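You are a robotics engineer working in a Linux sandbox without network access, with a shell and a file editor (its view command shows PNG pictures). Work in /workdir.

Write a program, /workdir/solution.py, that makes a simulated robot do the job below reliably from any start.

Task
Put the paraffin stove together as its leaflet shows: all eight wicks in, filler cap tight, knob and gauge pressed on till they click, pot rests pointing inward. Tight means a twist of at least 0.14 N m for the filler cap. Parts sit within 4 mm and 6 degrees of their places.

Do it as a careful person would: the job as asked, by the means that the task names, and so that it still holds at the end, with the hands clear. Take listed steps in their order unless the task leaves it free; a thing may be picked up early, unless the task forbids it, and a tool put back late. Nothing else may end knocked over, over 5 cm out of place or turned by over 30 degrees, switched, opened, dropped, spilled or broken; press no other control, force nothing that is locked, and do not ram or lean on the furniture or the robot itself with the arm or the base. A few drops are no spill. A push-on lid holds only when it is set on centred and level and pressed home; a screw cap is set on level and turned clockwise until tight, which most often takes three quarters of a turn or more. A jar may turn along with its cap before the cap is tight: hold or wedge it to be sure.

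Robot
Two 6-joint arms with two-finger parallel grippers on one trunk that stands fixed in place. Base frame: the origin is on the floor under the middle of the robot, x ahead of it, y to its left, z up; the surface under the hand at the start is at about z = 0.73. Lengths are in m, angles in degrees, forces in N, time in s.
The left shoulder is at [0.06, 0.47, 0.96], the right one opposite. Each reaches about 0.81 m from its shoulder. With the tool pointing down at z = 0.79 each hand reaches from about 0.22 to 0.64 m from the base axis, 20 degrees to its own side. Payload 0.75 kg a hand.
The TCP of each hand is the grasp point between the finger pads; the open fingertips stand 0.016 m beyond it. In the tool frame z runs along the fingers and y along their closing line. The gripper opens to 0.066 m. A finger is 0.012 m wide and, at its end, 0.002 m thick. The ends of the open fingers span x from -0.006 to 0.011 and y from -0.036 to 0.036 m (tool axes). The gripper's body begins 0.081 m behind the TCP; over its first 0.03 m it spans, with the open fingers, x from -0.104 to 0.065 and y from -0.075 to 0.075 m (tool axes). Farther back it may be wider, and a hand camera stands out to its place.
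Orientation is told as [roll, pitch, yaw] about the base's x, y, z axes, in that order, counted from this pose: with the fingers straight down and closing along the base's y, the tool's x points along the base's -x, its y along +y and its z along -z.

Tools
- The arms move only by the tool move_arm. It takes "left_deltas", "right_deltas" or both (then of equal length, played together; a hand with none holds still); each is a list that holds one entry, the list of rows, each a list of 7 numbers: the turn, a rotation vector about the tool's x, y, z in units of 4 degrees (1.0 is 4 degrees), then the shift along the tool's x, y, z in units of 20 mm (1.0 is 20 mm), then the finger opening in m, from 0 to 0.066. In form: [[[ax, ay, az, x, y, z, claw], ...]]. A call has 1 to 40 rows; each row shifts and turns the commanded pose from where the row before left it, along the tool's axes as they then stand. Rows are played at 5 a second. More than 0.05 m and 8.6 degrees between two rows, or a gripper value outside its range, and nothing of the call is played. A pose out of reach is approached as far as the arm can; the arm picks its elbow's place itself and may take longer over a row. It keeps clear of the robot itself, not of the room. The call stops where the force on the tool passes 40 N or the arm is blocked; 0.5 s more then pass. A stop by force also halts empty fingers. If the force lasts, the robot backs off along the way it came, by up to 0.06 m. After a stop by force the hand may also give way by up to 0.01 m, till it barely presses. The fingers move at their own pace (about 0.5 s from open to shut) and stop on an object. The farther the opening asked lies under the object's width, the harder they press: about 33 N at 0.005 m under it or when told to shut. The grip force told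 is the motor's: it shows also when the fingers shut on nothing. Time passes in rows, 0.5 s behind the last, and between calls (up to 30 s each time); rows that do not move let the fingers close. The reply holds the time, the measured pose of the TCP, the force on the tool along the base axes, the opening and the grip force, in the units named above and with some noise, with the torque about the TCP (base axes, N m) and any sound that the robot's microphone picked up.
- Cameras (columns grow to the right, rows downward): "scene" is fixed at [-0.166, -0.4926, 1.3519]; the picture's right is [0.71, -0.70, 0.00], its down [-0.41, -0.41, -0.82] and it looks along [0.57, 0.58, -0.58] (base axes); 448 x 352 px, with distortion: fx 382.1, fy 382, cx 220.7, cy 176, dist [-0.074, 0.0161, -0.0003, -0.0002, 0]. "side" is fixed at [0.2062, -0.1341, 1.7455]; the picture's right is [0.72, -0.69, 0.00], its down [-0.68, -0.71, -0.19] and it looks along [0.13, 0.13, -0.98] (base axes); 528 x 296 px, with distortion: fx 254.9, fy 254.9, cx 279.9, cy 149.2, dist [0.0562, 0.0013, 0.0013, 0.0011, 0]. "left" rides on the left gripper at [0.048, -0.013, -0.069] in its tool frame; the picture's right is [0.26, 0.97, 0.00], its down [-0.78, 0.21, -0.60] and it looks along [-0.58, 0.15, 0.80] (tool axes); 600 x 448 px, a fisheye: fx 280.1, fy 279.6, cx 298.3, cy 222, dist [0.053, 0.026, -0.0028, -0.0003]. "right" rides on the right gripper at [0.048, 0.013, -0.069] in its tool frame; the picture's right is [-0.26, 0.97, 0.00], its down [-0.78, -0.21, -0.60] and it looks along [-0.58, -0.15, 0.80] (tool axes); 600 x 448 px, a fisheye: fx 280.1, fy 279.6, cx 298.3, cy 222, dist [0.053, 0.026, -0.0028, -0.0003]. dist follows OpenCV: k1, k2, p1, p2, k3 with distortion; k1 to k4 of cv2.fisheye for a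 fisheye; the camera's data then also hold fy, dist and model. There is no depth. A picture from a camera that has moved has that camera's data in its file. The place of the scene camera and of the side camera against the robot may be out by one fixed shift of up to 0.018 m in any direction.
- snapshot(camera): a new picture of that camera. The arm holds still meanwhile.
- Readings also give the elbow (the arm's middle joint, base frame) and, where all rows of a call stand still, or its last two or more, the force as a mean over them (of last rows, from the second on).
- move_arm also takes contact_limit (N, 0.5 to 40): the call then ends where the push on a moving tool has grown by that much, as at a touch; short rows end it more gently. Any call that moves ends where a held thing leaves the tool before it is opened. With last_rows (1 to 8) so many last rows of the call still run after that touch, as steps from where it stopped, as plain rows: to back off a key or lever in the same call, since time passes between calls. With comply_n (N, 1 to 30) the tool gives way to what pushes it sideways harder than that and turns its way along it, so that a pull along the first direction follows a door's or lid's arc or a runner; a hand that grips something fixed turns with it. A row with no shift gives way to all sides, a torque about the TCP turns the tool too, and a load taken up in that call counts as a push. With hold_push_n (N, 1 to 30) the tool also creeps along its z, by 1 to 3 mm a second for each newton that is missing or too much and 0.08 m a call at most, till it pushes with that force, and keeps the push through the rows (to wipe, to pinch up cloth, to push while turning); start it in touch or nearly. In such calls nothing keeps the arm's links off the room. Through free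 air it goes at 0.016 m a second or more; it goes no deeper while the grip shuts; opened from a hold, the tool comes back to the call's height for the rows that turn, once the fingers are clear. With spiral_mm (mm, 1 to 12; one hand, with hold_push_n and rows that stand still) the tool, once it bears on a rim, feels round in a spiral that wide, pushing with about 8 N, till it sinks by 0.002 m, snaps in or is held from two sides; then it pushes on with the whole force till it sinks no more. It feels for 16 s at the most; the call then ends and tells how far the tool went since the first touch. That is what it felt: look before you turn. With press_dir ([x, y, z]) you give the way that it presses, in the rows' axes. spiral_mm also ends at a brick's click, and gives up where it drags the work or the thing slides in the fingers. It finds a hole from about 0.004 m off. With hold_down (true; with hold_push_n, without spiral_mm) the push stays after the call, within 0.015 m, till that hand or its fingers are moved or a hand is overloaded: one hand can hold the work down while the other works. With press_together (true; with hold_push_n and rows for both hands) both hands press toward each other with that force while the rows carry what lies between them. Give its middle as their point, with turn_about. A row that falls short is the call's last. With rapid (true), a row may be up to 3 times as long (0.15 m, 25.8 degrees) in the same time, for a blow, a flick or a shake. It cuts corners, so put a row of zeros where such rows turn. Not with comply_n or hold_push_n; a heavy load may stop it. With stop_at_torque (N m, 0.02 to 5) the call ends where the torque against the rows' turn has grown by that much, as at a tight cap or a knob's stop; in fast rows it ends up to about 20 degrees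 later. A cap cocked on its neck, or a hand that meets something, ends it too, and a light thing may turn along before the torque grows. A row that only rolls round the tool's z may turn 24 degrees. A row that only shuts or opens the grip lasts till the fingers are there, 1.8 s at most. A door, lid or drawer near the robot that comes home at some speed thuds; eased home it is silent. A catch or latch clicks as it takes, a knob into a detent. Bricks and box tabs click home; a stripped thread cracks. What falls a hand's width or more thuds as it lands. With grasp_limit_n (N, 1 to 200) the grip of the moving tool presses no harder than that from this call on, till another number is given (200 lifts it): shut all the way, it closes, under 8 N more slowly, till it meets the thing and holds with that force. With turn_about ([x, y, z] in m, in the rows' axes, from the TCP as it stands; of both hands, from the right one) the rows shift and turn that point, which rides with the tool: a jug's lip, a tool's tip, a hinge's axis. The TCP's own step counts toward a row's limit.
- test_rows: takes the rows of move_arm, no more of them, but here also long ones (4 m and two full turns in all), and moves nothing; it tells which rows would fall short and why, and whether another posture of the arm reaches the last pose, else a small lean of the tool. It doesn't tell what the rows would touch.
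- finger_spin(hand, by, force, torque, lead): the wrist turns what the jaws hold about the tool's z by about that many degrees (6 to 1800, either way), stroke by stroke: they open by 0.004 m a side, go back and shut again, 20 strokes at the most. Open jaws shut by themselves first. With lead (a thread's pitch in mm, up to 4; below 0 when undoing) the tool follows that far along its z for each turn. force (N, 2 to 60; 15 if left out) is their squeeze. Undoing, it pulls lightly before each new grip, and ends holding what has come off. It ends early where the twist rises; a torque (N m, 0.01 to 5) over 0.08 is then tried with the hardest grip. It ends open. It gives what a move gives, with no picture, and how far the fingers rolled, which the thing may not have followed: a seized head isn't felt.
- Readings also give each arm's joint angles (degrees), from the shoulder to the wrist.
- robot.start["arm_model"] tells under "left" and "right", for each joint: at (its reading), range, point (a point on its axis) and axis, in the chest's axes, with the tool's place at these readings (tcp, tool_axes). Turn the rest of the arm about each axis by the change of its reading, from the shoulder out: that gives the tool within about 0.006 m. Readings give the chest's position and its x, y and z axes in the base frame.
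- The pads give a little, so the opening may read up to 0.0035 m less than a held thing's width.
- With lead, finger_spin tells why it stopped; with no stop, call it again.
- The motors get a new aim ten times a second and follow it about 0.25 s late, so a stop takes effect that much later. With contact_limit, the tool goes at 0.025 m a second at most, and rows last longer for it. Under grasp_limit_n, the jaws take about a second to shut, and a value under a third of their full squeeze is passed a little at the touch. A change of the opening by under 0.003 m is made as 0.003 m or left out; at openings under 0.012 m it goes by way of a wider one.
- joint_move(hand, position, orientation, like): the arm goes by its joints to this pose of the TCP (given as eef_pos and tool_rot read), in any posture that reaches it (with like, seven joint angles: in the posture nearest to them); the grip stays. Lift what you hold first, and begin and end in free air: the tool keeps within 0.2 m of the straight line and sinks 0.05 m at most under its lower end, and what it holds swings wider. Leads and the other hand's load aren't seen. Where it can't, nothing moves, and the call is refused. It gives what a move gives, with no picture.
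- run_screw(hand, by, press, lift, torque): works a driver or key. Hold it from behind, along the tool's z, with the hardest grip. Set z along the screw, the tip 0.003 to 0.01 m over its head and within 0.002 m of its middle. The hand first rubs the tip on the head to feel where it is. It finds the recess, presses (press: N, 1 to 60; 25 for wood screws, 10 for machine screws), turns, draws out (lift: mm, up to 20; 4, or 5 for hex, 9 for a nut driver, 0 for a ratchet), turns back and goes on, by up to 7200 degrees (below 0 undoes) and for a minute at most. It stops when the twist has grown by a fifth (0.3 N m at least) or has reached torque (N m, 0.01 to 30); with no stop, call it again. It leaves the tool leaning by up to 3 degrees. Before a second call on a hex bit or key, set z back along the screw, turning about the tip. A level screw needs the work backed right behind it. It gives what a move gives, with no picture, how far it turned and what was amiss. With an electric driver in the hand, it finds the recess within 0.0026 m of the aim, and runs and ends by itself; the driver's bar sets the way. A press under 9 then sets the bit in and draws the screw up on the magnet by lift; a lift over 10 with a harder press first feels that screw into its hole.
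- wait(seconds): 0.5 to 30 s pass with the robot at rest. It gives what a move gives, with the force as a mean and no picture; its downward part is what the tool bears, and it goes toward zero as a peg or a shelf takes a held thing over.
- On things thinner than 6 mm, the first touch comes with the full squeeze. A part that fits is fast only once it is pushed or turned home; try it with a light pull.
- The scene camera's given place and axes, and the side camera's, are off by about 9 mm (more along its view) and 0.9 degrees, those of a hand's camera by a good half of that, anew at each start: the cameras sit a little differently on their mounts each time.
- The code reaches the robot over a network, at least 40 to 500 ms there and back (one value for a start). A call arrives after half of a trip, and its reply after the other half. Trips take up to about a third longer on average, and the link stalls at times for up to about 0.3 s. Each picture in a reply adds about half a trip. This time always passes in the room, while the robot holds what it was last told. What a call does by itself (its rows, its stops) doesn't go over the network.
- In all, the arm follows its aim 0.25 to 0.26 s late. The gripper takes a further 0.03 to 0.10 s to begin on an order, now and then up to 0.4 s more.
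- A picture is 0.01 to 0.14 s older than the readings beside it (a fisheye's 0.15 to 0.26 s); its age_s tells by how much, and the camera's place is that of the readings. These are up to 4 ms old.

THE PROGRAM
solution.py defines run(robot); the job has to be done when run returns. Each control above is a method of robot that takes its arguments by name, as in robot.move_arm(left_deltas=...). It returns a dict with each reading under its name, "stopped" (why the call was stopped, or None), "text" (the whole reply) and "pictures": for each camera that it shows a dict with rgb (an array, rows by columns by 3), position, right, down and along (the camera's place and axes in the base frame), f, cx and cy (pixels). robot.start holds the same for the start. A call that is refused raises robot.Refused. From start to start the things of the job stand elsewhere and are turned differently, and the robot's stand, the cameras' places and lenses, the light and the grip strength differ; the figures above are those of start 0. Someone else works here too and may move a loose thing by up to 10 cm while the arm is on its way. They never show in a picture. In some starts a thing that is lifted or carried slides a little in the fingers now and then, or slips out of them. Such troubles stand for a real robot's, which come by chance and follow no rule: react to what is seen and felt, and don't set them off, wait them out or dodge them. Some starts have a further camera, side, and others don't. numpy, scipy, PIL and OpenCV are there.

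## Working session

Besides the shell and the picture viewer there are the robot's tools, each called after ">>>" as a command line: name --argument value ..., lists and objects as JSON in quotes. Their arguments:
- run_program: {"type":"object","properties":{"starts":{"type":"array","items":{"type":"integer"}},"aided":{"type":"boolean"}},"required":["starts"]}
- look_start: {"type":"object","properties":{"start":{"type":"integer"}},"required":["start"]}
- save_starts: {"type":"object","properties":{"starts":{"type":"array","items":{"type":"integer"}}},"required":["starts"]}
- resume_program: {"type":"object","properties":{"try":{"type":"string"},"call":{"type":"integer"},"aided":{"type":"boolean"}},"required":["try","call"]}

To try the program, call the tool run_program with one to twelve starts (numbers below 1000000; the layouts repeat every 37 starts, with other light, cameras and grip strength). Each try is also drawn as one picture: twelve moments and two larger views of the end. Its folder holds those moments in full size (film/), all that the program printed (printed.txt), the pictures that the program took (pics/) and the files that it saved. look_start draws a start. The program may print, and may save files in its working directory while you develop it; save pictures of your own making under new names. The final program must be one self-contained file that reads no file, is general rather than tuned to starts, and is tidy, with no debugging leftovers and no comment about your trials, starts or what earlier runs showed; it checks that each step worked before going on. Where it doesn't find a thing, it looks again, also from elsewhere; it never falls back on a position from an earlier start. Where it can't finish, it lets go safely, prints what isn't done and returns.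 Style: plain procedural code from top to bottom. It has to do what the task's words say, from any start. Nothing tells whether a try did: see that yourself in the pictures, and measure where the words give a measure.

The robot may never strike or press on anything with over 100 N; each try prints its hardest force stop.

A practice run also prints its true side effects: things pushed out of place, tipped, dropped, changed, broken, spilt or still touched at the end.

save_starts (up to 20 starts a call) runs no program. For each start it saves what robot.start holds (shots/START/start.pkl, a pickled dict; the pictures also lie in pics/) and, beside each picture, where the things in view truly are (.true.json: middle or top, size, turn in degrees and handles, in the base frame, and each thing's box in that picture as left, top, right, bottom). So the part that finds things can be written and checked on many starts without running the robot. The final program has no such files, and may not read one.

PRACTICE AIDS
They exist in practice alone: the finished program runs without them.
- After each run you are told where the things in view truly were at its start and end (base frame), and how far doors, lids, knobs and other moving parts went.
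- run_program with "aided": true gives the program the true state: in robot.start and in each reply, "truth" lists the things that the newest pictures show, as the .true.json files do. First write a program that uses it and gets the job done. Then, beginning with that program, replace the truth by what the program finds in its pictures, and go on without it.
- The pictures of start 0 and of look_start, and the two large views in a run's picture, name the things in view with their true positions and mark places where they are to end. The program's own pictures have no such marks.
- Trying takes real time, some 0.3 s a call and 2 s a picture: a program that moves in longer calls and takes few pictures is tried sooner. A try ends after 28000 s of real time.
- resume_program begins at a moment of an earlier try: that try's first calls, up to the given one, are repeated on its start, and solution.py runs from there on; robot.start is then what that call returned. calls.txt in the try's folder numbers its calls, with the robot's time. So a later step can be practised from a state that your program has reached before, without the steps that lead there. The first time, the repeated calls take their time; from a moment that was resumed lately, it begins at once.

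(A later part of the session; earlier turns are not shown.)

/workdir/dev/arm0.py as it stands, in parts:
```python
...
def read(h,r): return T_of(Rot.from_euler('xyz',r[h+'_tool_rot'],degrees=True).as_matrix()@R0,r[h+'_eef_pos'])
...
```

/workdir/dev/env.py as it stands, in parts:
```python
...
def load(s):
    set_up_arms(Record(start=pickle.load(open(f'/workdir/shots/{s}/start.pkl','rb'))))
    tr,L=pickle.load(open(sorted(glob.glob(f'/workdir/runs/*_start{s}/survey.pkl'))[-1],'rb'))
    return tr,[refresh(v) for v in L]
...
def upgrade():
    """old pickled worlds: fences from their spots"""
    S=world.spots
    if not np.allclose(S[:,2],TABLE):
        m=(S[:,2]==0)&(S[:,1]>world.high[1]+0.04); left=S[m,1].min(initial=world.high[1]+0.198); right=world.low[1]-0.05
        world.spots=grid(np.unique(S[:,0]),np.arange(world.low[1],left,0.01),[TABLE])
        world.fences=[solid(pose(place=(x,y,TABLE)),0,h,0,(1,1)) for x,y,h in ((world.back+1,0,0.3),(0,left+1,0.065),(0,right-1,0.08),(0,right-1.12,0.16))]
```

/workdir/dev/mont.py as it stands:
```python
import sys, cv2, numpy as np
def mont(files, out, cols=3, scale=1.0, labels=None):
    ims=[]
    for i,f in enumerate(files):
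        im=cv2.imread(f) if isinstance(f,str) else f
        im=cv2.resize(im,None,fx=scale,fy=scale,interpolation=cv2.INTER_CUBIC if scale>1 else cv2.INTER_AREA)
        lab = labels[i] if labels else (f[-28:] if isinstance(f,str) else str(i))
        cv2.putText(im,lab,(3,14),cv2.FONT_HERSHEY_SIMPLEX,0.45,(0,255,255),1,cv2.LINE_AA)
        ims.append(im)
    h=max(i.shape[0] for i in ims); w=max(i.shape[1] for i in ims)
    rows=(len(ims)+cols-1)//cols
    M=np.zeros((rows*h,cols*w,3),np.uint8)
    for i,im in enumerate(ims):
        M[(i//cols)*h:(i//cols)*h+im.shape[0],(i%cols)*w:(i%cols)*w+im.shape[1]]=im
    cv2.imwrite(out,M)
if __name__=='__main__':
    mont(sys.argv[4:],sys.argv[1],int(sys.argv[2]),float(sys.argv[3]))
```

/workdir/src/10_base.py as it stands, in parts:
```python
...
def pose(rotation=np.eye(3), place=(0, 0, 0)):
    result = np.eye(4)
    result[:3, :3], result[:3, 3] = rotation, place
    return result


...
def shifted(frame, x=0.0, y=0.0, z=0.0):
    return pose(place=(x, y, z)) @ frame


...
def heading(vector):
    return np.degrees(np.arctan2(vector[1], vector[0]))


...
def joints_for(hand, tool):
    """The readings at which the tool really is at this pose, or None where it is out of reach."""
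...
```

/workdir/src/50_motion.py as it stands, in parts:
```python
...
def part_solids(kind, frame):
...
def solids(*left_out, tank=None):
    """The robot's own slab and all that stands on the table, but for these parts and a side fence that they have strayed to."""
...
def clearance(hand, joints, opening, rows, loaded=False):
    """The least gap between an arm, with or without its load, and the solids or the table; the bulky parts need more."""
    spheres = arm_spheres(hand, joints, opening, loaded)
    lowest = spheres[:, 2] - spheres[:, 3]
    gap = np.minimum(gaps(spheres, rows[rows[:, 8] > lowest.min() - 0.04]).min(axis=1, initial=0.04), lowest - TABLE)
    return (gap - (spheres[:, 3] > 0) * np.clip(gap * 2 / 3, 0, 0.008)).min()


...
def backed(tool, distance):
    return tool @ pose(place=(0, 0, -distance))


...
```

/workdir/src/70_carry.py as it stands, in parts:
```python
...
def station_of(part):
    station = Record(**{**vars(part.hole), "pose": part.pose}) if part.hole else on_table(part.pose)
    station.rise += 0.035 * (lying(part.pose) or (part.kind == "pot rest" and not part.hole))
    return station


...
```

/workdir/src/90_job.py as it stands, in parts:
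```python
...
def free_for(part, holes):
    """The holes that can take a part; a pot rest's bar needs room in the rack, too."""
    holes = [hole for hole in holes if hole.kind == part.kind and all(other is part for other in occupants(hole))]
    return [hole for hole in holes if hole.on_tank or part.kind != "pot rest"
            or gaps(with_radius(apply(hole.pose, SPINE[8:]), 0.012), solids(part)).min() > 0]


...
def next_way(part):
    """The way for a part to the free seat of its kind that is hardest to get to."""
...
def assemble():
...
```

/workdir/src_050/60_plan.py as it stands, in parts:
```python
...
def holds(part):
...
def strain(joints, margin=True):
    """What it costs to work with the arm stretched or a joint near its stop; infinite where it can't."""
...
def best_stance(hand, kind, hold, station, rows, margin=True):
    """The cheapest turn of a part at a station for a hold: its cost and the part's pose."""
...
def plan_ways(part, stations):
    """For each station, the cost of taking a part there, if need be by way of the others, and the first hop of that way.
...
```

```bash
cd /workdir; cat src/80_tank.py src/90_job.py
```

```text
# ---------------------------------------------------------------- bringing the tank within reach of both hands

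def tank_gaps(centres, spheres):
    """How far these spheres would be from the tank's side with its middle at each of these places."""
    body = [solid(pose(world.tank[:3, :3]), -1, 2, 0.045, (0.057, 0.057))]
    return gaps(spheres - np.pad(centres[..., None, :], [(0, 0)] * centres.ndim + [(0, 2)]), body)[..., 0]


def awkwardness(centres):
    """What it costs in reach to work with the tank's middle at these places."""
    left, right = (length(centres - SHOULDER[hand][:2]) for hand in HANDS)
    neck = np.minimum(*(length(centres + world.tank[:2, :3] @ NECK - SHOULDER[hand][:2]) for hand in HANDS))
    beyond = np.maximum([left - 0.54, right - 0.58], 0)
    return (0.3 * beyond + np.array([[16], [8]]) * beyond ** 2).sum(axis=0) + 10 * np.maximum(neck - 0.565, 0)


def along(corners):
    """Places along paths that are given by their corners."""
    shares = np.linspace(0, 1, 9)[1:, None]
    return np.concatenate([corners[:, k, None] + shares * (corners[:, k + 1, None] - corners[:, k, None]) for k in (0, 1)], axis=1)


def loose_parts():
    return [part for part in world.parts if part.hole is None]


def in_the_way(places):
    """Which of the loose parts the tank would come too near on a path through these places."""
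    feet = np.array([[*part.pose[:3, 3], radius_of(part.kind)] for part in loose_parts()]).reshape(-1, 4)
    return tank_gaps(places, feet).min(axis=-2) < np.minimum(tank_gaps(world.tank[:2, 3], feet) - 0.001, 0.018)


def plan_haul():
    """The corners of the best way for the tank: perhaps a leg to the side, then one toward the robot."""
    start, yaw = world.tank[:2, 3], heading(world.tank[:, 0])
    side, near = (np.array([turn("z", bearing + wrap(yaw - bearing, 90) + off)[:2, 0] for off in offs])
                  for bearing, offs in ((90, (-20, 0, 20)), (180, range(-24, 25, 4))))
    side = [way for way in np.concatenate([side, -side]) if plan_pull(0.04 * way, *loose_parts()).cost < np.inf]
    firsts = [[0, 0]] + [way * distance for way in side for distance in (0.04, 0.07, 0.1, 0.13)]
    seconds = np.concatenate([[[0, 0]]] + [near * distance for distance in np.arange(0.03, 0.26, 0.01)])
    legs = np.array([[[0, 0], first, second] for first in firsts for second in seconds])
    corners = start + np.cumsum(legs, axis=1)
    costs = awkwardness(corners[:, 2]) + (0.05 * length(legs) + [0, 0.05, 0.01] * (length(legs) > 0)).sum(axis=1)
    costs[(corners[:, 2, 0] < min(world.low[0] + 0.09, start[0])) | (corners[:, :, 1].max(axis=1) > world.high[1] - 0.1)] = np.inf
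    border = np.concatenate([np.linspace(a, b, 9) for a, b in (([-1, -1], [-1, 1]), ([-1, 1], [1, 1]), ([1, 1], [1, -1]), ([1, -1], [-1, -1]))])
    fixed = with_radius(np.concatenate([apply(pose(turn("z", np.degrees(rack[2])), [*rack[:2], TABLE]), with_radius(border * rack[3:5]))
                                        for rack in rack_solids()[:2]]))
    wanted = np.minimum(tank_gaps(start, fixed) - 0.003, 0.014)
    best = (costs[0], corners[0])
    for batch in np.array_split(np.argsort(costs), 40):
        if costs[batch[0]] < best[0]:
            places = along(corners[batch])
            total = costs[batch] + 0.015 * in_the_way(places).sum(axis=1)
            total[(tank_gaps(places, fixed) < wanted).any(axis=(1, 2))] = np.inf
            best = min(best, (total.min(), corners[batch[total.argmin()]]), key=lambda each: each[0])
    return best[1]


def free_spots(part, tank_places):
    """Places on the table for a part, clear of all else, with how much room each has."""
    radius = radius_of(part.kind)
    spots = world.spots[(world.spots[:, :2] > world.low + radius).all(axis=1) & (world.spots[:, 0] < world.back - radius - 0.05)]
    spots, rows = with_radius(spots + [0, 0, 0.01], radius), np.concatenate([solids(part), world.fences])
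    rows[:, 6:8] = 1.0, TABLE
    room = np.minimum(gaps(spots, rows).min(axis=1), tank_gaps(tank_places, spots).min(axis=0) - 0.01)
    return spots[room > 0.01, :2], room[room > 0.01]


def cheapest_apart(spots, costs, count):
    """Stations on the table at the cheapest of these spots that lie well apart."""
    chosen = []
    for spot in spots[np.argsort(costs)]:
        if len(chosen) < count and all(length(spot - other) > 0.035 for other in chosen):
            chosen.append(spot)
    return [on_table(pose(place=(*spot, TABLE))) for spot in chosen]


def park(part, tank_places):
    """Sets a part aside, out of the tank's way."""
    spots, room = free_spots(part, tank_places)
    reach = np.minimum(length(spots - SHOULDER["left"][:2]), length(spots - SHOULDER["right"][:2]) + 0.06)
    costs = 2 * np.maximum(reach - 0.5, 0) + 0.2 * length(spots - part.pose[:2, 3]) + 6 * np.maximum(0.05 - room, 0)
    for station in cheapest_apart(spots, costs, 40):
        way = plan_ways(part, [station])[0]
        if way.cost < np.inf:
            return hop(part, way)
    raise Trouble("there is no room to set the %s aside" % part.kind)


def plan_pull(shift, *left_out):
    """The hand and the hold on one of the tank's sockets to slide it by a shift, as if these parts were not there."""
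    best = Record(cost=np.inf)
    for socket in SOCKETS:
        ahead = unit(world.tank[:2, :3] @ socket) @ unit(shift)
        for hand, (bearing, lean) in [(hand, way) for hand in HANDS for way in grid([0, 180, 135, -135, 45, -45], range(0, 66, 8))]:
            hold = hold_at(socket - [0, 0, 0.028], heading(socket) + bearing, lean, 0.018, 3.0 * (ahead < 0) + 6.0 * (bearing % 90 > 0))
            cost = hold.cost if abs(ahead) > 0.8 else np.inf
            for share, back in ((0, 0), (0, 0.06), (1, 0), (1, 0.06)):
                if cost < best.cost:
                    tank = shifted(world.tank, *share * shift)
                    joints = joints_for(hand, backed(tank @ hold.tool, back))
                    cost += strain(joints) / 3
                    if cost < best.cost and clearance(hand, joints, hold.opening, solids(*left_out, tank=tank)) < 0.002:
                        cost = np.inf
            if cost < best.cost:
                best = Record(cost=cost, hand=hand, hold=hold)
    return best


def pull_tank(shift):
    """Slides the tank a little way by one of its sockets, taking some of its weight."""
    plan = plan_pull(shift)
    if plan.cost == np.inf:
        raise Trouble("no hand can get hold of the tank")
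    hand, hold = plan.hand, plan.hold
    LOG("pull", hand, world.tank[:2, 3], shift, hold.point, "lean %.0f" % np.degrees(np.arccos(-hold.tool[2, 2])))  #dev
    travel(hand, backed(world.tank @ hold.tool, 0.06), hold.opening)
    if not check_tank([snap(hand)]):
        raise Trouble("the tank is not where it was")
    tool = world.tank @ hold.tool
    close_in(hand, tool, 0.037)
    set_grip(hand, 0)
    held = inverse(tool_now(hand)) @ world.tank
    slide(hand, shifted(tool, *shift + 0.008 * unit(shift), 0.005), step=0.006, free=False)
    LOG("   pulled", (tool_now(hand) - tool)[:3, 3] * 1000, arms[hand].force, arms[hand].width)  #dev
    slide(hand, tool_now(hand), free=False)
    move_tank(upright(tool_now(hand) @ held))
    set_grip(hand, hold.opening + 0.006)
    slide(hand, backed(tool_now(hand), 0.06), step=0.01)
    if not check_tank([snap(hand)], at_height(hold.point, 0)):
        raise Trouble("the tank is not where it was slid to")


def bring_tank():
    """Does the next thing toward having the tank within good reach; tells whether it is there."""
    corners = plan_haul()
    LOG("haul", corners.ravel())  #dev
    shifts = [shift for shift in np.diff(corners, axis=0) if length(shift) > 0]
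    if not shifts:
        return True
    places = along(corners[None])[0]
    hindering = [part for part, hinders in zip(loose_parts(), in_the_way(places)) if hinders]
    if hindering:
        park(max(hindering, key=lambda part: radius_of(part.kind)), places)
    else:
        pull_tank(shifts[0] / np.ceil(length(shifts[0]) / 0.085))
    return False


# ---------------------------------------------------------------- the job

def lay_out_seats():
    """The stations on the tank, in the leaflet's order."""
    def seat(kind, place, height, mouth, clear, play=0.0007, yaw=0.0, tilt=0.0):
        frame = world.tank @ pose(turn("z", yaw), at_height(place, height))
        return Record(kind=kind, pose=frame, depth=mouth - height, rise=clear - height, play=play, tilt=tilt, on_tank=True, misses=0)

    middle = (0, 0)
    world.seats = ([seat("cap", NECK, 0.0645, NECK[2], NECK[2]), seat("gauge", GAUGE_SPINDLE, DECK, 0.068, 0.068),
                    seat("knob", KNOB_SPINDLE, DECK, 0.068, 0.068)]
                   + [seat("wick", tube, DECK, tube[2], 0.118) for tube in TUBES]
                   + [seat("inner sleeve", middle, PLATE, 0.1, 0.118, 0.002), seat("outer sleeve", middle, PLATE, 0.1, 0.167, 0.002),
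                      seat("heat shield", middle, PLATE, RIM, 0.167, 0.002),
                      seat("flame spreader", middle, 0.157, 0.1663, 0.181, 0.002)]
                   + [seat("pot rest", socket, DECK, socket[2], socket[2] + 0.015, 0.001, heading(-socket), 0.8) for socket in SOCKETS])


def plan_screwing():
    """The hand and the bearing of its fingers, midway through a stroke, for turning the filler cap."""
    def cost(hand, bearing):
        return sum(strain(joints_for(hand, on_cap(bearing + swing, 0.07))) for swing in (-35, 0, 35))

    options = [(cost(hand, heading(NECK) + flip) + flip / 180, hand, heading(NECK) + flip) for hand in HANDS for flip in (0, 180)]
    if min(options)[0] == np.inf:
        raise Trouble("no hand reaches the filler cap upright")
    return min(options)[1:]


def on_cap(bearing, height):
    return world.tank @ hold_at(at_height(NECK, height), bearing, 0, 0).tool


def twist(hand, bearing, height, swings, **options):
    reply = slide(hand, *[on_cap(bearing + swing, height) for swing in swings], free=False, **options)
    LOG("   twist %.0f w %.4f" % (swing_of(hand, bearing), arms[hand].width), reply[hand + "_ft_torque"], SOUND(reply)[:30])  #dev
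    return reply


def swing_of(hand, bearing):
    return heading((inverse(on_cap(bearing, 0)) @ tool_now(hand))[:, 0]) * -1


def screw_cap(part):
    """Turns the cap in short strokes, for the burner's rim leaves no room for long ones; tells whether it got tight."""
    hand, bearing = plan_screwing()
    height, torque, torques = 0.076, 0.0, [0.0]
    travel(hand, backed(on_cap(bearing + 35, height), 0.045), 0.044)
    if not check_tank([snap(hand)]):
        raise Trouble("the tank is not where it was")
    close_in(hand, on_cap(bearing + 35, height + 0.001), 0.02)
    for _ in range(24):
        set_grip(hand, 0)
        if not 0.028 < arms[hand].width < 0.035:
            raise Trouble("the fingers missed the cap")
        reply = twist(hand, bearing, height, range(30, -36, -5), stop_at_torque=0.3)
        if reply["stopped"]:
            set_grip(hand, 0.041)
            twist(hand, bearing, height, [20])
            set_grip(hand, 0)
            for swing in range(15, -26, -4):
                torque = twist(hand, bearing, height, [swing])[hand + "_ft_torque"][2] - np.median(torques)
                if torque > 0.33:
                    break
        else:
            torques.append(reply[hand + "_ft_torque"][2])
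        set_grip(hand, 0.041)
        if torque > 0.2:
            break
        height = max(height - 0.0008, 0.068)
        twist(hand, bearing, height + 0.001, [0, 35])
    anchor(hand)
    twist(hand, bearing, height, [0])
    slide(hand, backed(on_cap(bearing, height), 0.06), step=0.01)
    part.hole.pose = world.tank @ pose(place=at_height(NECK, 0.057))
    views = [snap(hand)]
    check_tank(views)
    return (check_seat(part, views) or inspect(hand, part)) and torque > 0.2


def free_for(part, holes):
    """The holes that can take a part; a pot rest's bar needs room in the rack, too."""
    holes = [hole for hole in holes if hole.kind == part.kind and all(other is part for other in occupants(hole))]
    return [hole for hole in holes if hole.on_tank or part.kind != "pot rest"
            or gaps(with_radius(apply(hole.pose, SPINE[8:]), 0.012), solids(part)).min() > 0]


def lying_spots(part, flat=True):
    """Free places to lay a fallen part again, flat or as it leans and turned any way; a pot rest may go on the empty wick rack."""
    skin, rows = corners_of(part.kind), np.concatenate([solids(part), world.fences])
    side = pose(turn("x", np.copysign(90, part.pose[2, 1])) if flat else part.pose[:3, :3]) @ pose(place=-skin.mean(axis=0))
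    side = shifted(side, z=-apply(side, skin)[:, 2].min())
    spots = sorted(world.spots[::5], key=lambda spot: length(spot - part.pose[:3, 3]))[:200]
    spots += [apply(world.racks["wick"], [0, 0, 0.026])] * 24 * (flat and part.kind == "pot rest")
    frames = [pose(turn("z", 105 * k), spot) @ side for k, spot in enumerate(spots)]
    return [on_table(frame) for frame in frames for points in [apply(frame, skin)]
            if (points[:, :2] > world.low).all() and gaps(with_radius(points + [0, 0, 0.009], 0.008), rows).min() > 0]


def relay_spots(part):
    """Free places on the table to change the hand or the hold: some that both hands reach, and some near the part."""
    flat = lying_spots(part) if lying(part.pose) else []
    if part.kind in RACKS:
        return flat
    spots, room = free_spots(part, world.tank[None, :2, 3])
    reaches, cramped = [length(spots - SHOULDER[hand][:2]) for hand in HANDS], 3 * np.maximum(0.04 - room, 0)
    return (flat[:60] + cheapest_apart(spots, np.max(reaches, axis=0) + cramped, 10)
            + cheapest_apart(spots, length(spots - part.pose[:2, 3]) + 0.7 * np.min(reaches, axis=0) + cramped, 12))


def next_way(part):
    """The way for a part to the free seat of its kind that is hardest to get to."""
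    seats = free_for(part, world.seats)
    ways = plan_ways(part, seats)
    if max(way.cost for way in ways) > 11:
        ways = plan_ways(part, seats + free_for(part, world.holes) + relay_spots(part))[:len(seats)]
    if not any(way.goal is part.goal for way in ways):
        part.goal = max(ways, key=lambda way: (way.cost < np.inf, way.cost)).goal
    return next(way for way in ways if way.goal is part.goal)


def choose_top(part):
    """A sleeve is alike at both ends: of one that lies, takes that end for the top by which it is handier to stand it up."""
    first, cost = part.pose, next_way(part).cost
    part.pose = pivoted(first, turn("x", 180), [0, 0, height_of(part.kind) / 2])
    if next_way(part).cost > cost:
        part.pose = first


def make_room(part):
    """Sets aside a loose part that keeps the hands from another one."""
    for other in sorted(loose_parts(), key=lambda other: length(other.pose[:3, 3] - part.pose[:3, 3])):
        if other is not part:
            other.held = True
            helps = next_way(part).cost < np.inf
            other.held = False
            if helps:
                return park(other, np.array([world.tank[:2, 3], part.pose[:2, 3]]))
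    raise Trouble("no hand can take the %s to its place" % part.kind)


def drag(part):
    """Takes a fallen pot rest wherever a hand gets at it and lays it down at a handier place."""
    def cost(hand, hold, station, margin):
        return best_stance(hand, part.kind, hold, station, rows, margin)[0]

    rows, stations = solids(part), lying_spots(part) + lying_spots(part, False)
    ways = [Record(cost=cost(hand, hold, station_of(part), False) + hold.cost + 3 * part.mishaps.count((hand, -number, False)),
                   hand=hand, hold=hold, number=-number) for hand in HANDS for number, hold in enumerate(rough_holds(part), 1)]
    for way in sorted([way for way in ways if way.cost < np.inf], key=lambda way: way.cost)[:12]:
        costs = [cost(way.hand, way.hold, station, True) + 10 * length(apply(station.pose, SPINE[11])[:2] - SHOULDER[way.hand][:2])
                 + 3 * (1 - abs(station.pose[2, 1])) + 3 * (length(apply(station.pose - part.pose, SPINE)).max() < 0.05) for station in stations]
        if min(costs, default=np.inf) < np.inf:
            way.goal = way.station = stations[np.argmin(costs)]
            if not hop(part, way):
                raise Trouble("the pot rest does not lie as it was laid")
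            return
    raise Trouble("no hand gets at the fallen pot rest")


def mount(parts):
    """Does the next thing toward having one more of these parts fast in its seat, a fallen one last; tells whether it is."""
    part = min([part for part in parts if not part.fitted] or parts,
               key=lambda part: (part is not world.wanted) - 2 * (not lying(part.pose)) + length(part.pose[:3, 3] - SHOULDER["right"]))
    if part.kind == "cap" and part.fitted:
        part.fitted = screw_cap(part)
        return part.fitted
    if not part.fitted:
        if lying(part.pose) and part.kind not in RACKS:
            choose_top(part)
        way = next_way(part)
        if way.cost == np.inf and lying(part.pose) and part.kind == "pot rest":
            drag(part)
        elif way.cost == np.inf:
            make_room(part)
        else:
            part.fitted = hop(part, way) and way.station is way.goal
    return part.fitted and part.kind != "cap"


def resting_place(hand):
    """The handiest free station for a hand's load as it is held; a slender part needs a hole to stay upright."""
    part = arms[hand].load
    stations = [on_table(part.pose if lying(part.pose) else upright(part.pose))] * (part.hole is None) + relay_spots(part)
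    if part.kind in RACKS:
        stations += free_for(part, world.holes + world.seats)
    return min(stations, key=lambda station: best_stance(hand, part.kind, as_held(hand), station, solids(), False)[0]
               + 3 * station.on_tank + 20 * station.misses + 35 * (part.kind in RACKS and not station.depth))


def clear_hand(hand):
    """After a mishap: puts back what a hand still holds and takes the hand out of the way."""
    arm = arms[hand]
    anchor(hand)
    part = arm.load
    if part and gripping(hand):
        slide(hand, shifted(tool_now(hand), z=0.02), free=False)
        put(hand, resting_place(hand))
    elif part:
        part.held, part.fallen, arm.load = False, True, None
    if tool_now(hand)[2, 3] < 0.97:
        set_grip(hand, max(arm.grip, arm.width + 0.009))
        slide(hand, backed(tool_now(hand), 0.03), free=False)
    go_home(hand)


def find_tank(views):
    if not check_tank(seeing(views, apply(world.tank, [0, 0, RIM]), 6)):
        match, frame = spot_tank(views, *WORKSPACE, heading(world.tank[:, 0]) + np.arange(-45, 46, 3))
        LOG("again: tank %.2f" % match, to_vector(inverse(world.tank) @ frame)[2:5] * [1, 1e3, 1e3])  #dev
        if match < 0.2:
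            raise Trouble("the tank is not in sight")
        move_tank(frame)
        check_tank(seeing(views, apply(frame, [0, 0, RIM]), 6))


def find_racks(views):
    """Looks for a rack where none of the parts in it shows at its place any more."""
    for kind, rack in world.racks.items():
        parts = [part for part in world.parts if part.kind == kind and part.hole and not part.hole.on_tank and not part.fallen]
        if parts and 2 * sum(check_part(part, seeing(views, top_of(kind, part.pose))) for part in parts) < len(parts):
            swing, holes = 30 * (len(parts) > 1), np.array([part.hole.place for part in parts])
            match, frame = spot_rack(kind, views, rack[:3, 3], 0.12, heading(rack[:, 0]) + np.arange(-swing, swing + 1, 3), holes)
            LOG("again: %s %.2f" % (kind, match), to_vector(inverse(rack) @ frame)[2:5] * [1, 1e3, 1e3])  #dev
            if match > 0.35:
                move_rack(kind, frame)


def find_slender(part, views):
    """Looks for a wick or pot rest where it was, in the free holes, and for a pot rest also lying about."""
    holes = free_for(part, world.holes + world.seats)
    guesses = [(part.hole, part.pose)] + [(hole, at_rest(hole, hole.pose)) for hole in holes if hole is not part.hole]
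    if part.kind == "pot rest":
        part.fallen = True
        guesses += [(None, frame) for frame in [part.pose] + spot_fallen(part, views)]
    fits = [fit_standing(part, hole, seeing(views, top_of(part.kind, frame), 5), frame) for hole, frame in guesses]
    if any(fits):
        part.pose = max(filter(None, fits), key=lambda fit: fit.share).pose
        near = [hole for hole in holes if length(apply(part.pose - hole.pose, [0, 0, hole.depth])[:2]) < 0.007 and not lying(part.pose)]
        part.hole = max(near, key=lambda hole: hole.pose[:3, 0] @ part.pose[:3, 0], default=None)
        LOG("again:", part.kind, part.pose[:3, 3], part.pose[:3, 2], part.hole is not None)  #dev


def fit_best(part, views, guesses, least):
    """Puts a loose part at the best fit near these poses; tells whether one was good enough."""
    fits = [fit_standing(part, None, seeing(views, top_of(part.kind, frame), 5), frame) for frame in guesses if frame is not None]
    fits = [fit for fit in fits if fit and fit.share > least]
    if fits:
        part.pose = max(fits, key=lambda fit: fit.share).pose
        LOG("again:", part.kind, part.pose[:3, 3], part.pose[:3, 2], [round(fit.share, 2) for fit in fits])  #dev
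    return bool(fits)


def find_round(part, views):
    """Looks for a round part where it was and then all over; for the wanted one also farther off, and for a sleeve on its side."""
    if part.hole and check_part(part, seeing(views, top_of(part.kind, part.pose))):
        return
    part.hole, wanted = None, part is world.wanted
    for area in [(part.pose[:3, 3], 0.13), WORKSPACE] + [TABLE_TOP] * wanted:
        views = views + (look_aside() if area is TABLE_TOP else [])
        if fit_best(part, views, [spot_round(part.kind, views, *area)], 0.5):
            return
        if wanted and SHAPES[part.kind].hollow:
            part.fallen = True
            if fit_best(part, views, spot_tipped(part.kind, views, *area), 0.58):
                return
    LOG("again:", part.kind, None)  #dev


def find_again(views):
    """Notes anew where the tank, the racks and the parts that are not yet fitted stand."""
    find_tank(views)
    find_racks(views)
    for part in world.parts:
        if part is world.wanted and part.kind in RACKS and not part.fitted:
            find_slender(part, views)
            if lying(part.pose):
                find_slender(part, views + views_round("right" if part.pose[1, 3] < 0 else "left", part))
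        if not part.fitted and part.kind not in RACKS:
            find_round(part, views)


def persist(step, *arguments):
    """Repeats a step until it tells that it is done; after a mishap the hands are cleared and all is looked for again."""
    mishaps, upset = 0, False
    for _ in range(30):
        try:
            if upset:
                for hand in HANDS:
                    clear_hand(hand)
                find_again(look_round([0, 90, -90, 45][(mishaps - 1) % 4]))
            upset = False
            for hand in HANDS:
                anchor(hand)
            if step(*arguments):
                return
        except (Trouble, world.robot.Refused) as trouble:
            LOG("TROUBLE", trouble)  #dev
            CHECKPOINT("trouble")  #dev
            mishaps, upset = mishaps + 1, True
            if mishaps > 7:
                raise
    raise Trouble("a step keeps failing")


def survey():
    """Calibrates the arms and finds all the parts, looking again from elsewhere where that fails."""
    for roll in (0, 90, -90):
        try:
            views = calibrate(roll)
            try:
                return find_parts(views)
            except Trouble as trouble:
                LOG("TROUBLE", trouble)  #dev
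                return find_parts(look_round(roll or 45))
        except Trouble as trouble:
            LOG("TROUBLE", trouble)  #dev
            last = trouble
    raise last


def assemble():
    survey()
    lay_out_seats()
    CHECKPOINT("surveyed")  #dev
    persist(bring_tank)
    for seat in world.seats:
        CHECKPOINT(seat.kind)  #dev
        persist(mount, [part for part in world.parts if part.kind == seat.kind])


def run(robot):
    set_up_arms(robot)
    try:
        assemble()
    except (Trouble, robot.Refused) as trouble:
        print("Gave up: %s." % trouble)
    for hand in HANDS * 3:
        try:
            clear_hand(hand)
        except (Trouble, robot.Refused) as trouble:
            print("While clearing the hands: %s." % trouble)
    undone = [part.kind for part in world.parts if not part.fitted] if world.parts else ["all parts"]
    print("Not fitted: %s." % ", ".join(undone) if undone else "The stove is put together.")
```

```bash
cd /workdir; cat dev/env.py; (timeout 550 python3 dev/t2.py 74 2>&1 | tail -30)
```

```text
import glob,pickle,sys,time
sys.path.insert(0,'/workdir/dev')
def LOG(*a): pass
def SHOW(*a,**k): pass
def SOUND(r): return ""
for _f in sorted(glob.glob('/workdir/src/*.py')): exec(compile(open(_f).read(),_f,'exec'))
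from mont import mont
np.set_printoptions(precision=2,suppress=True,linewidth=200)
def load(s):
    set_up_arms(Record(start=pickle.load(open(f'/workdir/shots/{s}/start.pkl','rb'))))
    tr,L=pickle.load(open(sorted(glob.glob(f'/workdir/runs/*_start{s}/survey.pkl'))[-1],'rb'))
    return tr,[refresh(v) for v in L]
def draw(view,frame,outline_from,scale=2,crop=None,col=(0,0,255),im=None):
    if im is None: im=cv2.resize(np.ascontiguousarray(view.rgb[...,::-1]),None,fx=scale,fy=scale,interpolation=cv2.INTER_CUBIC)
    U=pixels_of(view,apply(frame,outline_from(apply(inverse(frame),view.camera[:3,3]),view)[:,:3])); F=sample(view.free,U)>0.5
    for u,f in zip(U,F): cv2.circle(im,tuple(((u+0.5)*scale-0.5).round().astype(int).tolist()),1,col if f else (120,120,120),-1)
    if crop:
        c=((U.min(0)+U.max(0))/2*scale).astype(int); x0=np.clip(c[0]-crop//2,0,im.shape[1]-crop); y0=np.clip(c[1]-crop//2,0,im.shape[0]-crop); im=im[y0:y0+crop,x0:x0+crop].copy()
    return im
def state(run,n=None):
    f=open('/workdir/runs/%s/states.pkl'%run,'rb')
    while True:
        try: k,a,w=pickle.load(f)
        except EOFError: break
        if k==n: break
    arms.update(a); vars(world).update(w); return k
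def view_at(run,n):
    v,a,w=pickle.load(open('/workdir/runs/%s/views/%04d.pkl'%(run,n),'rb')); arms.update(a); vars(world).update(w)
    v=Record(**v); v.rgb=cv2.imdecode(v.png,1); return refresh(v)
def TRUTH(*a): return ''
def CHECKPOINT(*a): pass
def survey_views(run):
    """calibrated survey views of a run, and the truth seen in them"""
    if 'survey' in run:
        a,w=pickle.load(open('/tmp/world%s.pkl'%run[6:],'rb')); arms.update(a); world.tank=w['tank']; world.old=w
        return [refresh(v) for v in pickle.load(open('/workdir/runs/012_start%s/survey.pkl'%run[6:],'rb'))[1] if v.tag!='fing']
    fs=sorted(glob.glob('/workdir/runs/%s/views/*.pkl'%run)); V=[]
    for f in fs:
        v,a,w=pickle.load(open(f,'rb'))
        if w['parts']: break
        v=Record(**v); v.rgb=cv2.imdecode(v.png,1)
        if v.tool[2,2]<-0.7 or v.tool[2,3]<1.05: V.append(v)
    n,a,w=pickle.load(open(glob.glob('/workdir/runs/%s/ck/*surveyed*'%run)[0],'rb')); arms.update(a); world.tank=w['tank']; world.old=w
    return [refresh(v) for v in V]
def upgrade():
    """old pickled worlds: fences from their spots"""
    S=world.spots
    if not np.allclose(S[:,2],TABLE):
        m=(S[:,2]==0)&(S[:,1]>world.high[1]+0.04); left=S[m,1].min(initial=world.high[1]+0.198); right=world.low[1]-0.05
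        world.spots=grid(np.unique(S[:,0]),np.arange(world.low[1],left,0.01),[TABLE])
        world.fences=[solid(pose(place=(x,y,TABLE)),0,h,0,(1,1)) for x,y,h in ((world.back+1,0,0.3),(0,left+1,0.065),(0,right-1,0.08),(0,right-1.12,0.16))]
74 [ 0.55 -0.05] ou:l4/0 ca:l5/0 kn:l5/10 Pr8 Pr0 Pr0 ca:l4/0 ga:r4/0 kn:l5/10 wi:r4/10 wi:r4/10 wi:r4/10 wi:r4/0 wi:r4/0 wi:r4/0 wi:r4/0 wi:r4/0 in:l4/10 ou:l5/10 he:l4/0 fl:l5/10 po:r6/19 po:r6/29 po:r7/19Traceback (most recent call last):
  File "/workdir/dev/t2.py", line 22, in <module>
    try: assemble()
         ~~~~~~~~^^
  File "/workdir/src/90_job.py", line 331, in assemble
    persist(mount, [part for part in world.parts if part.kind == seat.kind])
    ~~~~~~~^^^^^^^^^^^^^^^^^^^^^^^^^^^^^^^^^^^^^^^^^^^^^^^^^^^^^^^^^^^^^^^^^
  File "/workdir/src/90_job.py", line 293, in persist
    find_again(look_round([0, 90, -90, 45][(mishaps - 1) % 4]))
               ~~~~~~~~~~^^^^^^^^^^^^^^^^^^^^^^^^^^^^^^^^^^^^^
  File "/workdir/src/45_survey.py", line 78, in look_round
    travel(hand, tool, OPEN)
    ~~~~~~^^^^^^^^^^^^^^^^^^
  File "/workdir/src/50_motion.py", line 211, in travel
    follow(hand, route(hand, goal if above is None else above, opening) + [goal], 0.02 if arms[hand].load else 0.035, grip)
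    ~~~~~~^^^^^^^^^^^^^^^^^^^^^^^^^^^^^^^^^^^^^^^^^^^^^^^^^^^^^^^^^^^^^^^^^^^^^^^^^^^^^^^^^^^^^^^^^^^^^^^^^^^^^^^^^^^^^^^^^
  File "/workdir/src/10_base.py", line 232, in follow
    reply = send(hand, in_rows(hand, arm.aim, aims, min(2 * step, 0.048), 8.4), grip, **options)
  File "/workdir/src/10_base.py", line 193, in send
    reply = dict(world.robot.move_arm(**{hand + "_deltas": [rows[first:first + 40]]}, **options))
                 ^^^^^^^^^^^^^^^^^^^^
AttributeError: 'types.SimpleNamespace' object has no attribute 'move_arm'
```

```bash
cd /workdir; cat > dev/t21.py <<'EOF'
src=open('/workdir/dev/t2.py').read().split('for s in map')[0]
exec(src)
def persist(step,*a):
    for _ in range(30):
        if step(*a): return
for s in map(int,sys.argv[1:]):
    a,w=pickle.load(open(f'/workdir/dev/worlds/{s}.pkl','rb')); arms.update(a); vars(world).update(w); upgrade(); world.wanted=None; [setattr(p,"fallen",False) for p in world.parts]
    t0=time.time(); print(s,world.tank[:2,3],end='')
    try: assemble()
    except Trouble as e:
        print(' !!!',e)
        part=[p for p in world.parts if not p.fitted][0]
        print(part.kind,part.pose[:3,3],heading(part.pose[:,0]),'low',world.low,'high',world.high,'back',world.back)
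        print(np.array(world.fences))
        F=world.fences
        for k in range(5):
            world.fences=[f for i,f in enumerate(F) if i!=k or i==0] if k<4 else F[:1]
            print(k,[round(w.cost,1) for w in plan_ways(part,free_for(part,world.seats))], next_way(part).cost)
    print(' ->',world.tank[:2,3],'(%.0fs)'%(time.time()-t0),flush=True)
EOF
timeout 550 python3 dev/t21.py 74
```

```text
74 [ 0.55 -0.05] ou:l4/0 ca:l5/0 kn:l5/10 Pr8 Pr0 Pr0 ca:l4/0 ga:r4/0 kn:l5/10 wi:r4/10 wi:r4/10 wi:r4/10 wi:r4/0 wi:r4/0 wi:r4/0 wi:r4/0 wi:r4/0 in:l4/10 ou:l5/10 he:l4/0 fl:l5/10 po:r6/19 po:r6/29 po:r7/19 !!! no hand can take the pot rest to its place
pot rest [ 0.63 -0.26  0.75] 108.0 low [ 0.26 -0.3 ] high [0.64 0.28] back 0.7058973379327952
[[ 1.71  0.    0.    1.    1.    0.    1.    0.73  1.03]
 [ 0.    1.43  0.    1.    1.    0.    1.    0.73  0.79]
 [ 0.   -1.35  0.    1.    1.    0.    1.    0.73  0.81]
 [ 0.   -1.47  0.    1.    1.    0.    1.    0.73  0.89]]
0 [np.float64(inf)] inf
1 [np.float64(inf)] inf
2 [np.float64(inf)] inf
3 [np.float64(inf)] inf
4 [np.float64(inf)] inf
 -> [ 0.36 -0.02] (12s)
```

```bash
cd /workdir; cat > dev/t21.py <<'EOF'
src=open('/workdir/dev/t2.py').read().split('for s in map')[0]
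exec(src)
def persist(step,*a):
    for _ in range(30):
        if step(*a): return
for s in map(int,sys.argv[1:]):
    a,w=pickle.load(open(f'/workdir/dev/worlds/{s}.pkl','rb')); arms.update(a); vars(world).update(w); upgrade(); world.wanted=None; [setattr(p,"fallen",False) for p in world.parts]
    t0=time.time(); print(s,world.tank[:2,3],end='')
    try: assemble()
    except Trouble as e:
        print(' !!!',e)
        part=[p for p in world.parts if not p.fitted][0]
        print(part.kind,part.pose[:3,3],heading(part.pose[:,0]),'low',world.low,'high',world.high,'back',world.back, 'tank yaw',heading(world.tank[:,0]))
        rows=solids(part)
        for st in [station_of(part)]+free_for(part,world.seats)+free_for(part,world.holes):
            print(st.pose[:3,3],round(heading(st.pose[:,0])),[(h[0],n,round(c,1)) for h in HANDS for n,hold in enumerate(holds(part)) for c in [float(best_stance(h,part.kind,hold,st,rows)[0])] if c<np.inf])
    print(' ->',world.tank[:2,3],'(%.0fs)'%(time.time()-t0),flush=True)
EOF
timeout 550 python3 dev/t21.py 74; grep -h "^.*hop pot\|^.*pull " runs/050_start74/log.txt | cut -c1-200
```

```text
74 [ 0.55 -0.05] ou:l4/0 ca:l5/0 kn:l5/10 Pr8 Pr0 Pr0 ca:l4/0 ga:r4/0 kn:l5/10 wi:r4/10 wi:r4/10 wi:r4/10 wi:r4/0 wi:r4/0 wi:r4/0 wi:r4/0 wi:r4/0 in:l4/10 ou:l5/10 he:l4/0 fl:l5/10 po:r6/19 po:r6/29 po:r7/19 !!! no hand can take the pot rest to its place
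pot rest [ 0.63 -0.26  0.75] 108.0 low [ 0.26 -0.3 ] high [0.64 0.28] back 0.7058973379327952 tank yaw -112.20441236855925
[ 0.63 -0.26  0.75] 108 []
[ 0.32 -0.1   0.79] 68 [('l', 0, 2.4), ('l', 17, 0.6), ('l', 25, 0.7), ('l', 27, 1.3), ('r', 1, 0.7), ('r', 2, 0.0), ('r', 3, 0.0), ('r', 4, 0.0), ('r', 5, 0.0), ('r', 6, 0.0), ('r', 7, 1.7), ('r', 8, 4.3), ('r', 9, 2.4), ('r', 10, 1.7), ('r', 11, 2.2), ('r', 12, 2.9), ('r', 13, 3.4), ('r', 14, 3.6), ('r', 15, 3.7), ('r', 21, 1.4), ('r', 23, 1.8), ('r', 25, 1.1), ('r', 27, 1.6)]
[ 0.63 -0.26  0.75] 108 []
[ 0.59 -0.27  0.75] 108 [('r', 5, 1.8), ('r', 6, 1.7), ('r', 7, 2.2), ('r', 10, 1.6), ('r', 11, 1.7)]
[ 0.55 -0.28  0.75] 108 [('r', 0, 0.1), ('r', 1, 0.1), ('r', 2, 0.2), ('r', 3, 0.2), ('r', 4, 0.3), ('r', 5, 0.4), ('r', 6, 0.5), ('r', 7, 0.5), ('r', 8, 0.6), ('r', 9, 0.7), ('r', 10, 0.1), ('r', 11, 0.1), ('r', 12, 0.2), ('r', 13, 0.2), ('r', 14, 0.3), ('r', 15, 0.4), ('r', 16, 0.5), ('r', 17, 0.5), ('r', 18, 0.6), ('r', 19, 1.0)]
[ 0.51 -0.29  0.75] 108 [('r', 0, 0.1), ('r', 1, 0.1), ('r', 2, 0.1), ('r', 3, 0.2), ('r', 4, 0.3), ('r', 5, 0.4), ('r', 6, 0.5), ('r', 7, 0.7), ('r', 8, 0.8), ('r', 9, 0.9), ('r', 10, 0.1), ('r', 11, 0.1), ('r', 12, 0.2), ('r', 13, 0.2), ('r', 14, 0.3), ('r', 15, 0.4), ('r', 16, 0.5), ('r', 17, 0.6), ('r', 18, 0.7), ('r', 19, 0.8)]
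[ 0.63 -0.26  0.75] -162 [('r', 15, 0.0), ('r', 16, 0.0), ('r', 17, 1.2)]
[ 0.59 -0.27  0.75] -162 [('r', 14, 0.0), ('r', 15, 0.0), ('r', 16, 0.0), ('r', 17, 2.9)]
[ 0.55 -0.28  0.75] -162 [('r', 13, 0.0), ('r', 14, 0.0), ('r', 15, 0.0), ('r', 16, 0.2), ('r', 17, 5.0), ('r', 21, 0.7), ('r', 22, 1.0), ('r', 23, 2.2), ('r', 25, 0.8), ('r', 26, 0.8), ('r', 27, 2.0)]
[ 0.51 -0.29  0.75] -162 [('r', 11, 2.2), ('r', 12, 0.0), ('r', 13, 0.0), ('r', 14, 0.0), ('r', 15, 0.0), ('r', 16, 0.6), ('r', 21, 0.9), ('r', 22, 0.8), ('r', 25, 1.0), ('r', 26, 1.2)]
[ 0.63 -0.26  0.75] -72 []
[ 0.59 -0.27  0.75] -72 [('r', 0, 1.7), ('r', 1, 1.8), ('r', 15, 1.9), ('r', 16, 1.8), ('r', 17, 2.5)]
[ 0.55 -0.28  0.75] -72 [('r', 0, 0.1), ('r', 1, 0.1), ('r', 2, 0.2), ('r', 3, 0.2), ('r', 4, 0.3), ('r', 5, 0.4), ('r', 6, 0.4), ('r', 7, 0.5), ('r', 8, 0.6), ('r', 9, 0.8), ('r', 10, 0.1), ('r', 11, 0.1), ('r', 12, 0.2), ('r', 13, 0.2), ('r', 14, 0.3), ('r', 15, 0.4), ('r', 16, 0.5), ('r', 17, 0.6), ('r', 18, 0.6), ('r', 19, 0.7)]
[ 0.51 -0.29  0.75] -72 [('r', 0, 0.1), ('r', 1, 0.1), ('r', 2, 0.2), ('r', 3, 0.2), ('r', 4, 0.3), ('r', 5, 0.4), ('r', 6, 0.5), ('r', 7, 0.6), ('r', 8, 0.7), ('r', 9, 0.8), ('r', 10, 0.1), ('r', 11, 0.1), ('r', 12, 0.2), ('r', 13, 0.2), ('r', 14, 0.3), ('r', 15, 0.4), ('r', 16, 0.5), ('r', 17, 0.7), ('r', 18, 0.8), ('r', 19, 0.9)]
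[ 0.63 -0.26  0.75] 18 [('r', 5, 0.2), ('r', 6, 0.0), ('r', 7, 1.1)]
[ 0.59 -0.27  0.75] 18 [('r', 4, 0.0), ('r', 5, 0.0), ('r', 6, 0.0), ('r', 7, 2.7)]
[ 0.55 -0.28  0.75] 18 [('r', 3, 0.0), ('r', 4, 0.0), ('r', 5, 0.0), ('r', 6, 0.1), ('r', 7, 4.8), ('r', 21, 0.8), ('r', 22, 0.8), ('r', 23, 2.0), ('r', 25, 0.7), ('r', 26, 1.0), ('r', 27, 2.2)]
[ 0.51 -0.29  0.75] 18 [('r', 2, 0.0), ('r', 3, 0.0), ('r', 4, 0.0), ('r', 5, 0.0), ('r', 6, 0.6), ('r', 21, 1.0), ('r', 22, 1.2), ('r', 25, 0.9), ('r', 26, 0.8)]
 -> [ 0.36 -0.02] (10s)
 150 pull right [ 0.546 -0.046] [-0.064  0.017] [-0.    -0.084  0.067] lean 8
 163 pull right [ 0.487 -0.044] [-0.065  0.025] [-0.    -0.084  0.067] lean 0
 176 pull left [ 0.425 -0.032] [-0.012  0.038] [-0.084  0.     0.067] lean 0
 189 pull left [0.409 0.01 ] [-0.05  -0.004] [-0.    -0.084  0.067] lean 0
 767 hop pot rest right cost 7.1 [0.002 0.    0.134] lean 40 from [ 0.505 -0.292] to [0.448 0.011] goal [0.448 0.011]
 817 hop pot rest right cost 6.8 [0.002 0.    0.134] lean 40 from [ 0.548 -0.28 ] to [0.366 0.099] goal [0.366 0.099]
 869 hop pot rest right cost 5.5 [0.002 0.    0.134] lean 10 from [ 0.59  -0.268] to [0.28  0.017] goal [0.28  0.017]
 931 hop pot rest right cost 13.6 [0.    0.    0.113] lean 60 from [ 0.63  -0.257] to [ 0.361 -0.07 ] goal [ 0.361 -0.07 ]
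```

```bash
cd /workdir; cat > dev/t22.py <<'EOF'
src=open('/workdir/dev/t2.py').read().split('for s in map')[0]
exec(src)
s=74
a,w=pickle.load(open(f'/workdir/dev/worlds/{s}.pkl','rb')); arms.update(a); vars(world).update(w); upgrade()
P=[p for p in world.parts if p.kind=='pot rest']
part=max(P,key=lambda p:p.pose[0,3])
for p in world.parts:
    if p is not part: p.held=True
rows=solids(part); st=station_of(part)
print(part.pose)
for n,hold in enumerate(holds(part)):
    tool=part.pose@hold.tool
    path=[joints_for('right',t) for t in (tool,backed(tool,0.018),backed(tool,0.045),shifted(tool,z=st.rise+0.015))]
    print(n,hold.point,round(np.degrees(np.arccos(-hold.tool[2,2]))),[None if j is None else (round(j[2]),round(float(strain(j)),1),round(float(clearance('right',j,hold.opening,np.concatenate([rows,part_solids(part.kind,part.pose)])))*1000,1)) for j in path], best_stance('right',part.kind,hold,st,rows,False)[0])
EOF
python3 dev/t22.py
```

```text
[[-0.31 -0.95 -0.02  0.63]
 [ 0.95 -0.31  0.05 -0.26]
 [-0.06  0.    1.    0.75]
 [ 0.    0.    0.    1.  ]]
0 [0.   0.   0.13] 30 [None, None, None, None] inf
1 [0.   0.   0.13] 20 [None, None, None, None] inf
2 [0.   0.   0.13] 10 [None, None, None, None] inf
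3 [0.   0.   0.13] 0 [None, None, None, None] inf
4 [0.   0.   0.13] 10 [None, None, None, None] inf
5 [0.   0.   0.13] 20 [None, None, None, None] inf
6 [0.   0.   0.13] 30 [None, None, None, None] inf
7 [0.   0.   0.13] 40 [None, None, None, None] inf
8 [0.   0.   0.13] 50 [None, None, None, None] inf
9 [0.   0.   0.13] 60 [None, None, None, None] inf
10 [0.   0.   0.13] 30 [None, None, None, None] inf
11 [0.   0.   0.13] 20 [None, None, None, None] inf
12 [0.   0.   0.13] 10 [None, None, None, None] inf
13 [0.   0.   0.13] 0 [None, None, None, None] inf
14 [0.   0.   0.13] 10 [None, None, None, None] inf
15 [0.   0.   0.13] 20 [None, None, None, None] inf
16 [0.   0.   0.13] 30 [None, None, None, None] inf
17 [0.   0.   0.13] 40 [None, None, None, None] inf
18 [0.   0.   0.13] 50 [None, None, None, None] inf
19 [0.   0.   0.13] 60 [None, None, None, None] inf
20 [0.   0.   0.11] 45 [None, None, None, None] inf
21 [0.   0.   0.11] 52 [None, None, None, None] inf
22 [0.   0.   0.11] 60 [None, None, None, None] inf
23 [0.   0.   0.11] 68 [None, None, None, None] inf
24 [0.   0.   0.11] 45 [(90, 5.2, 0.5), (94, 5.1, 4.7), (98, 4.7, 20.5), (88, 1.7, 13.2)] 5.185360732718804
25 [0.   0.   0.11] 52 [None, None, None, None] inf
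26 [0.   0.   0.11] 60 [(101, 6.1, 4.5), (105, 5.8, 6.8), (111, 5.4, 28.1), None] inf
27 [0.   0.   0.11] 68 [None, None, None, (104, 5.3, 13.3)] inf
```

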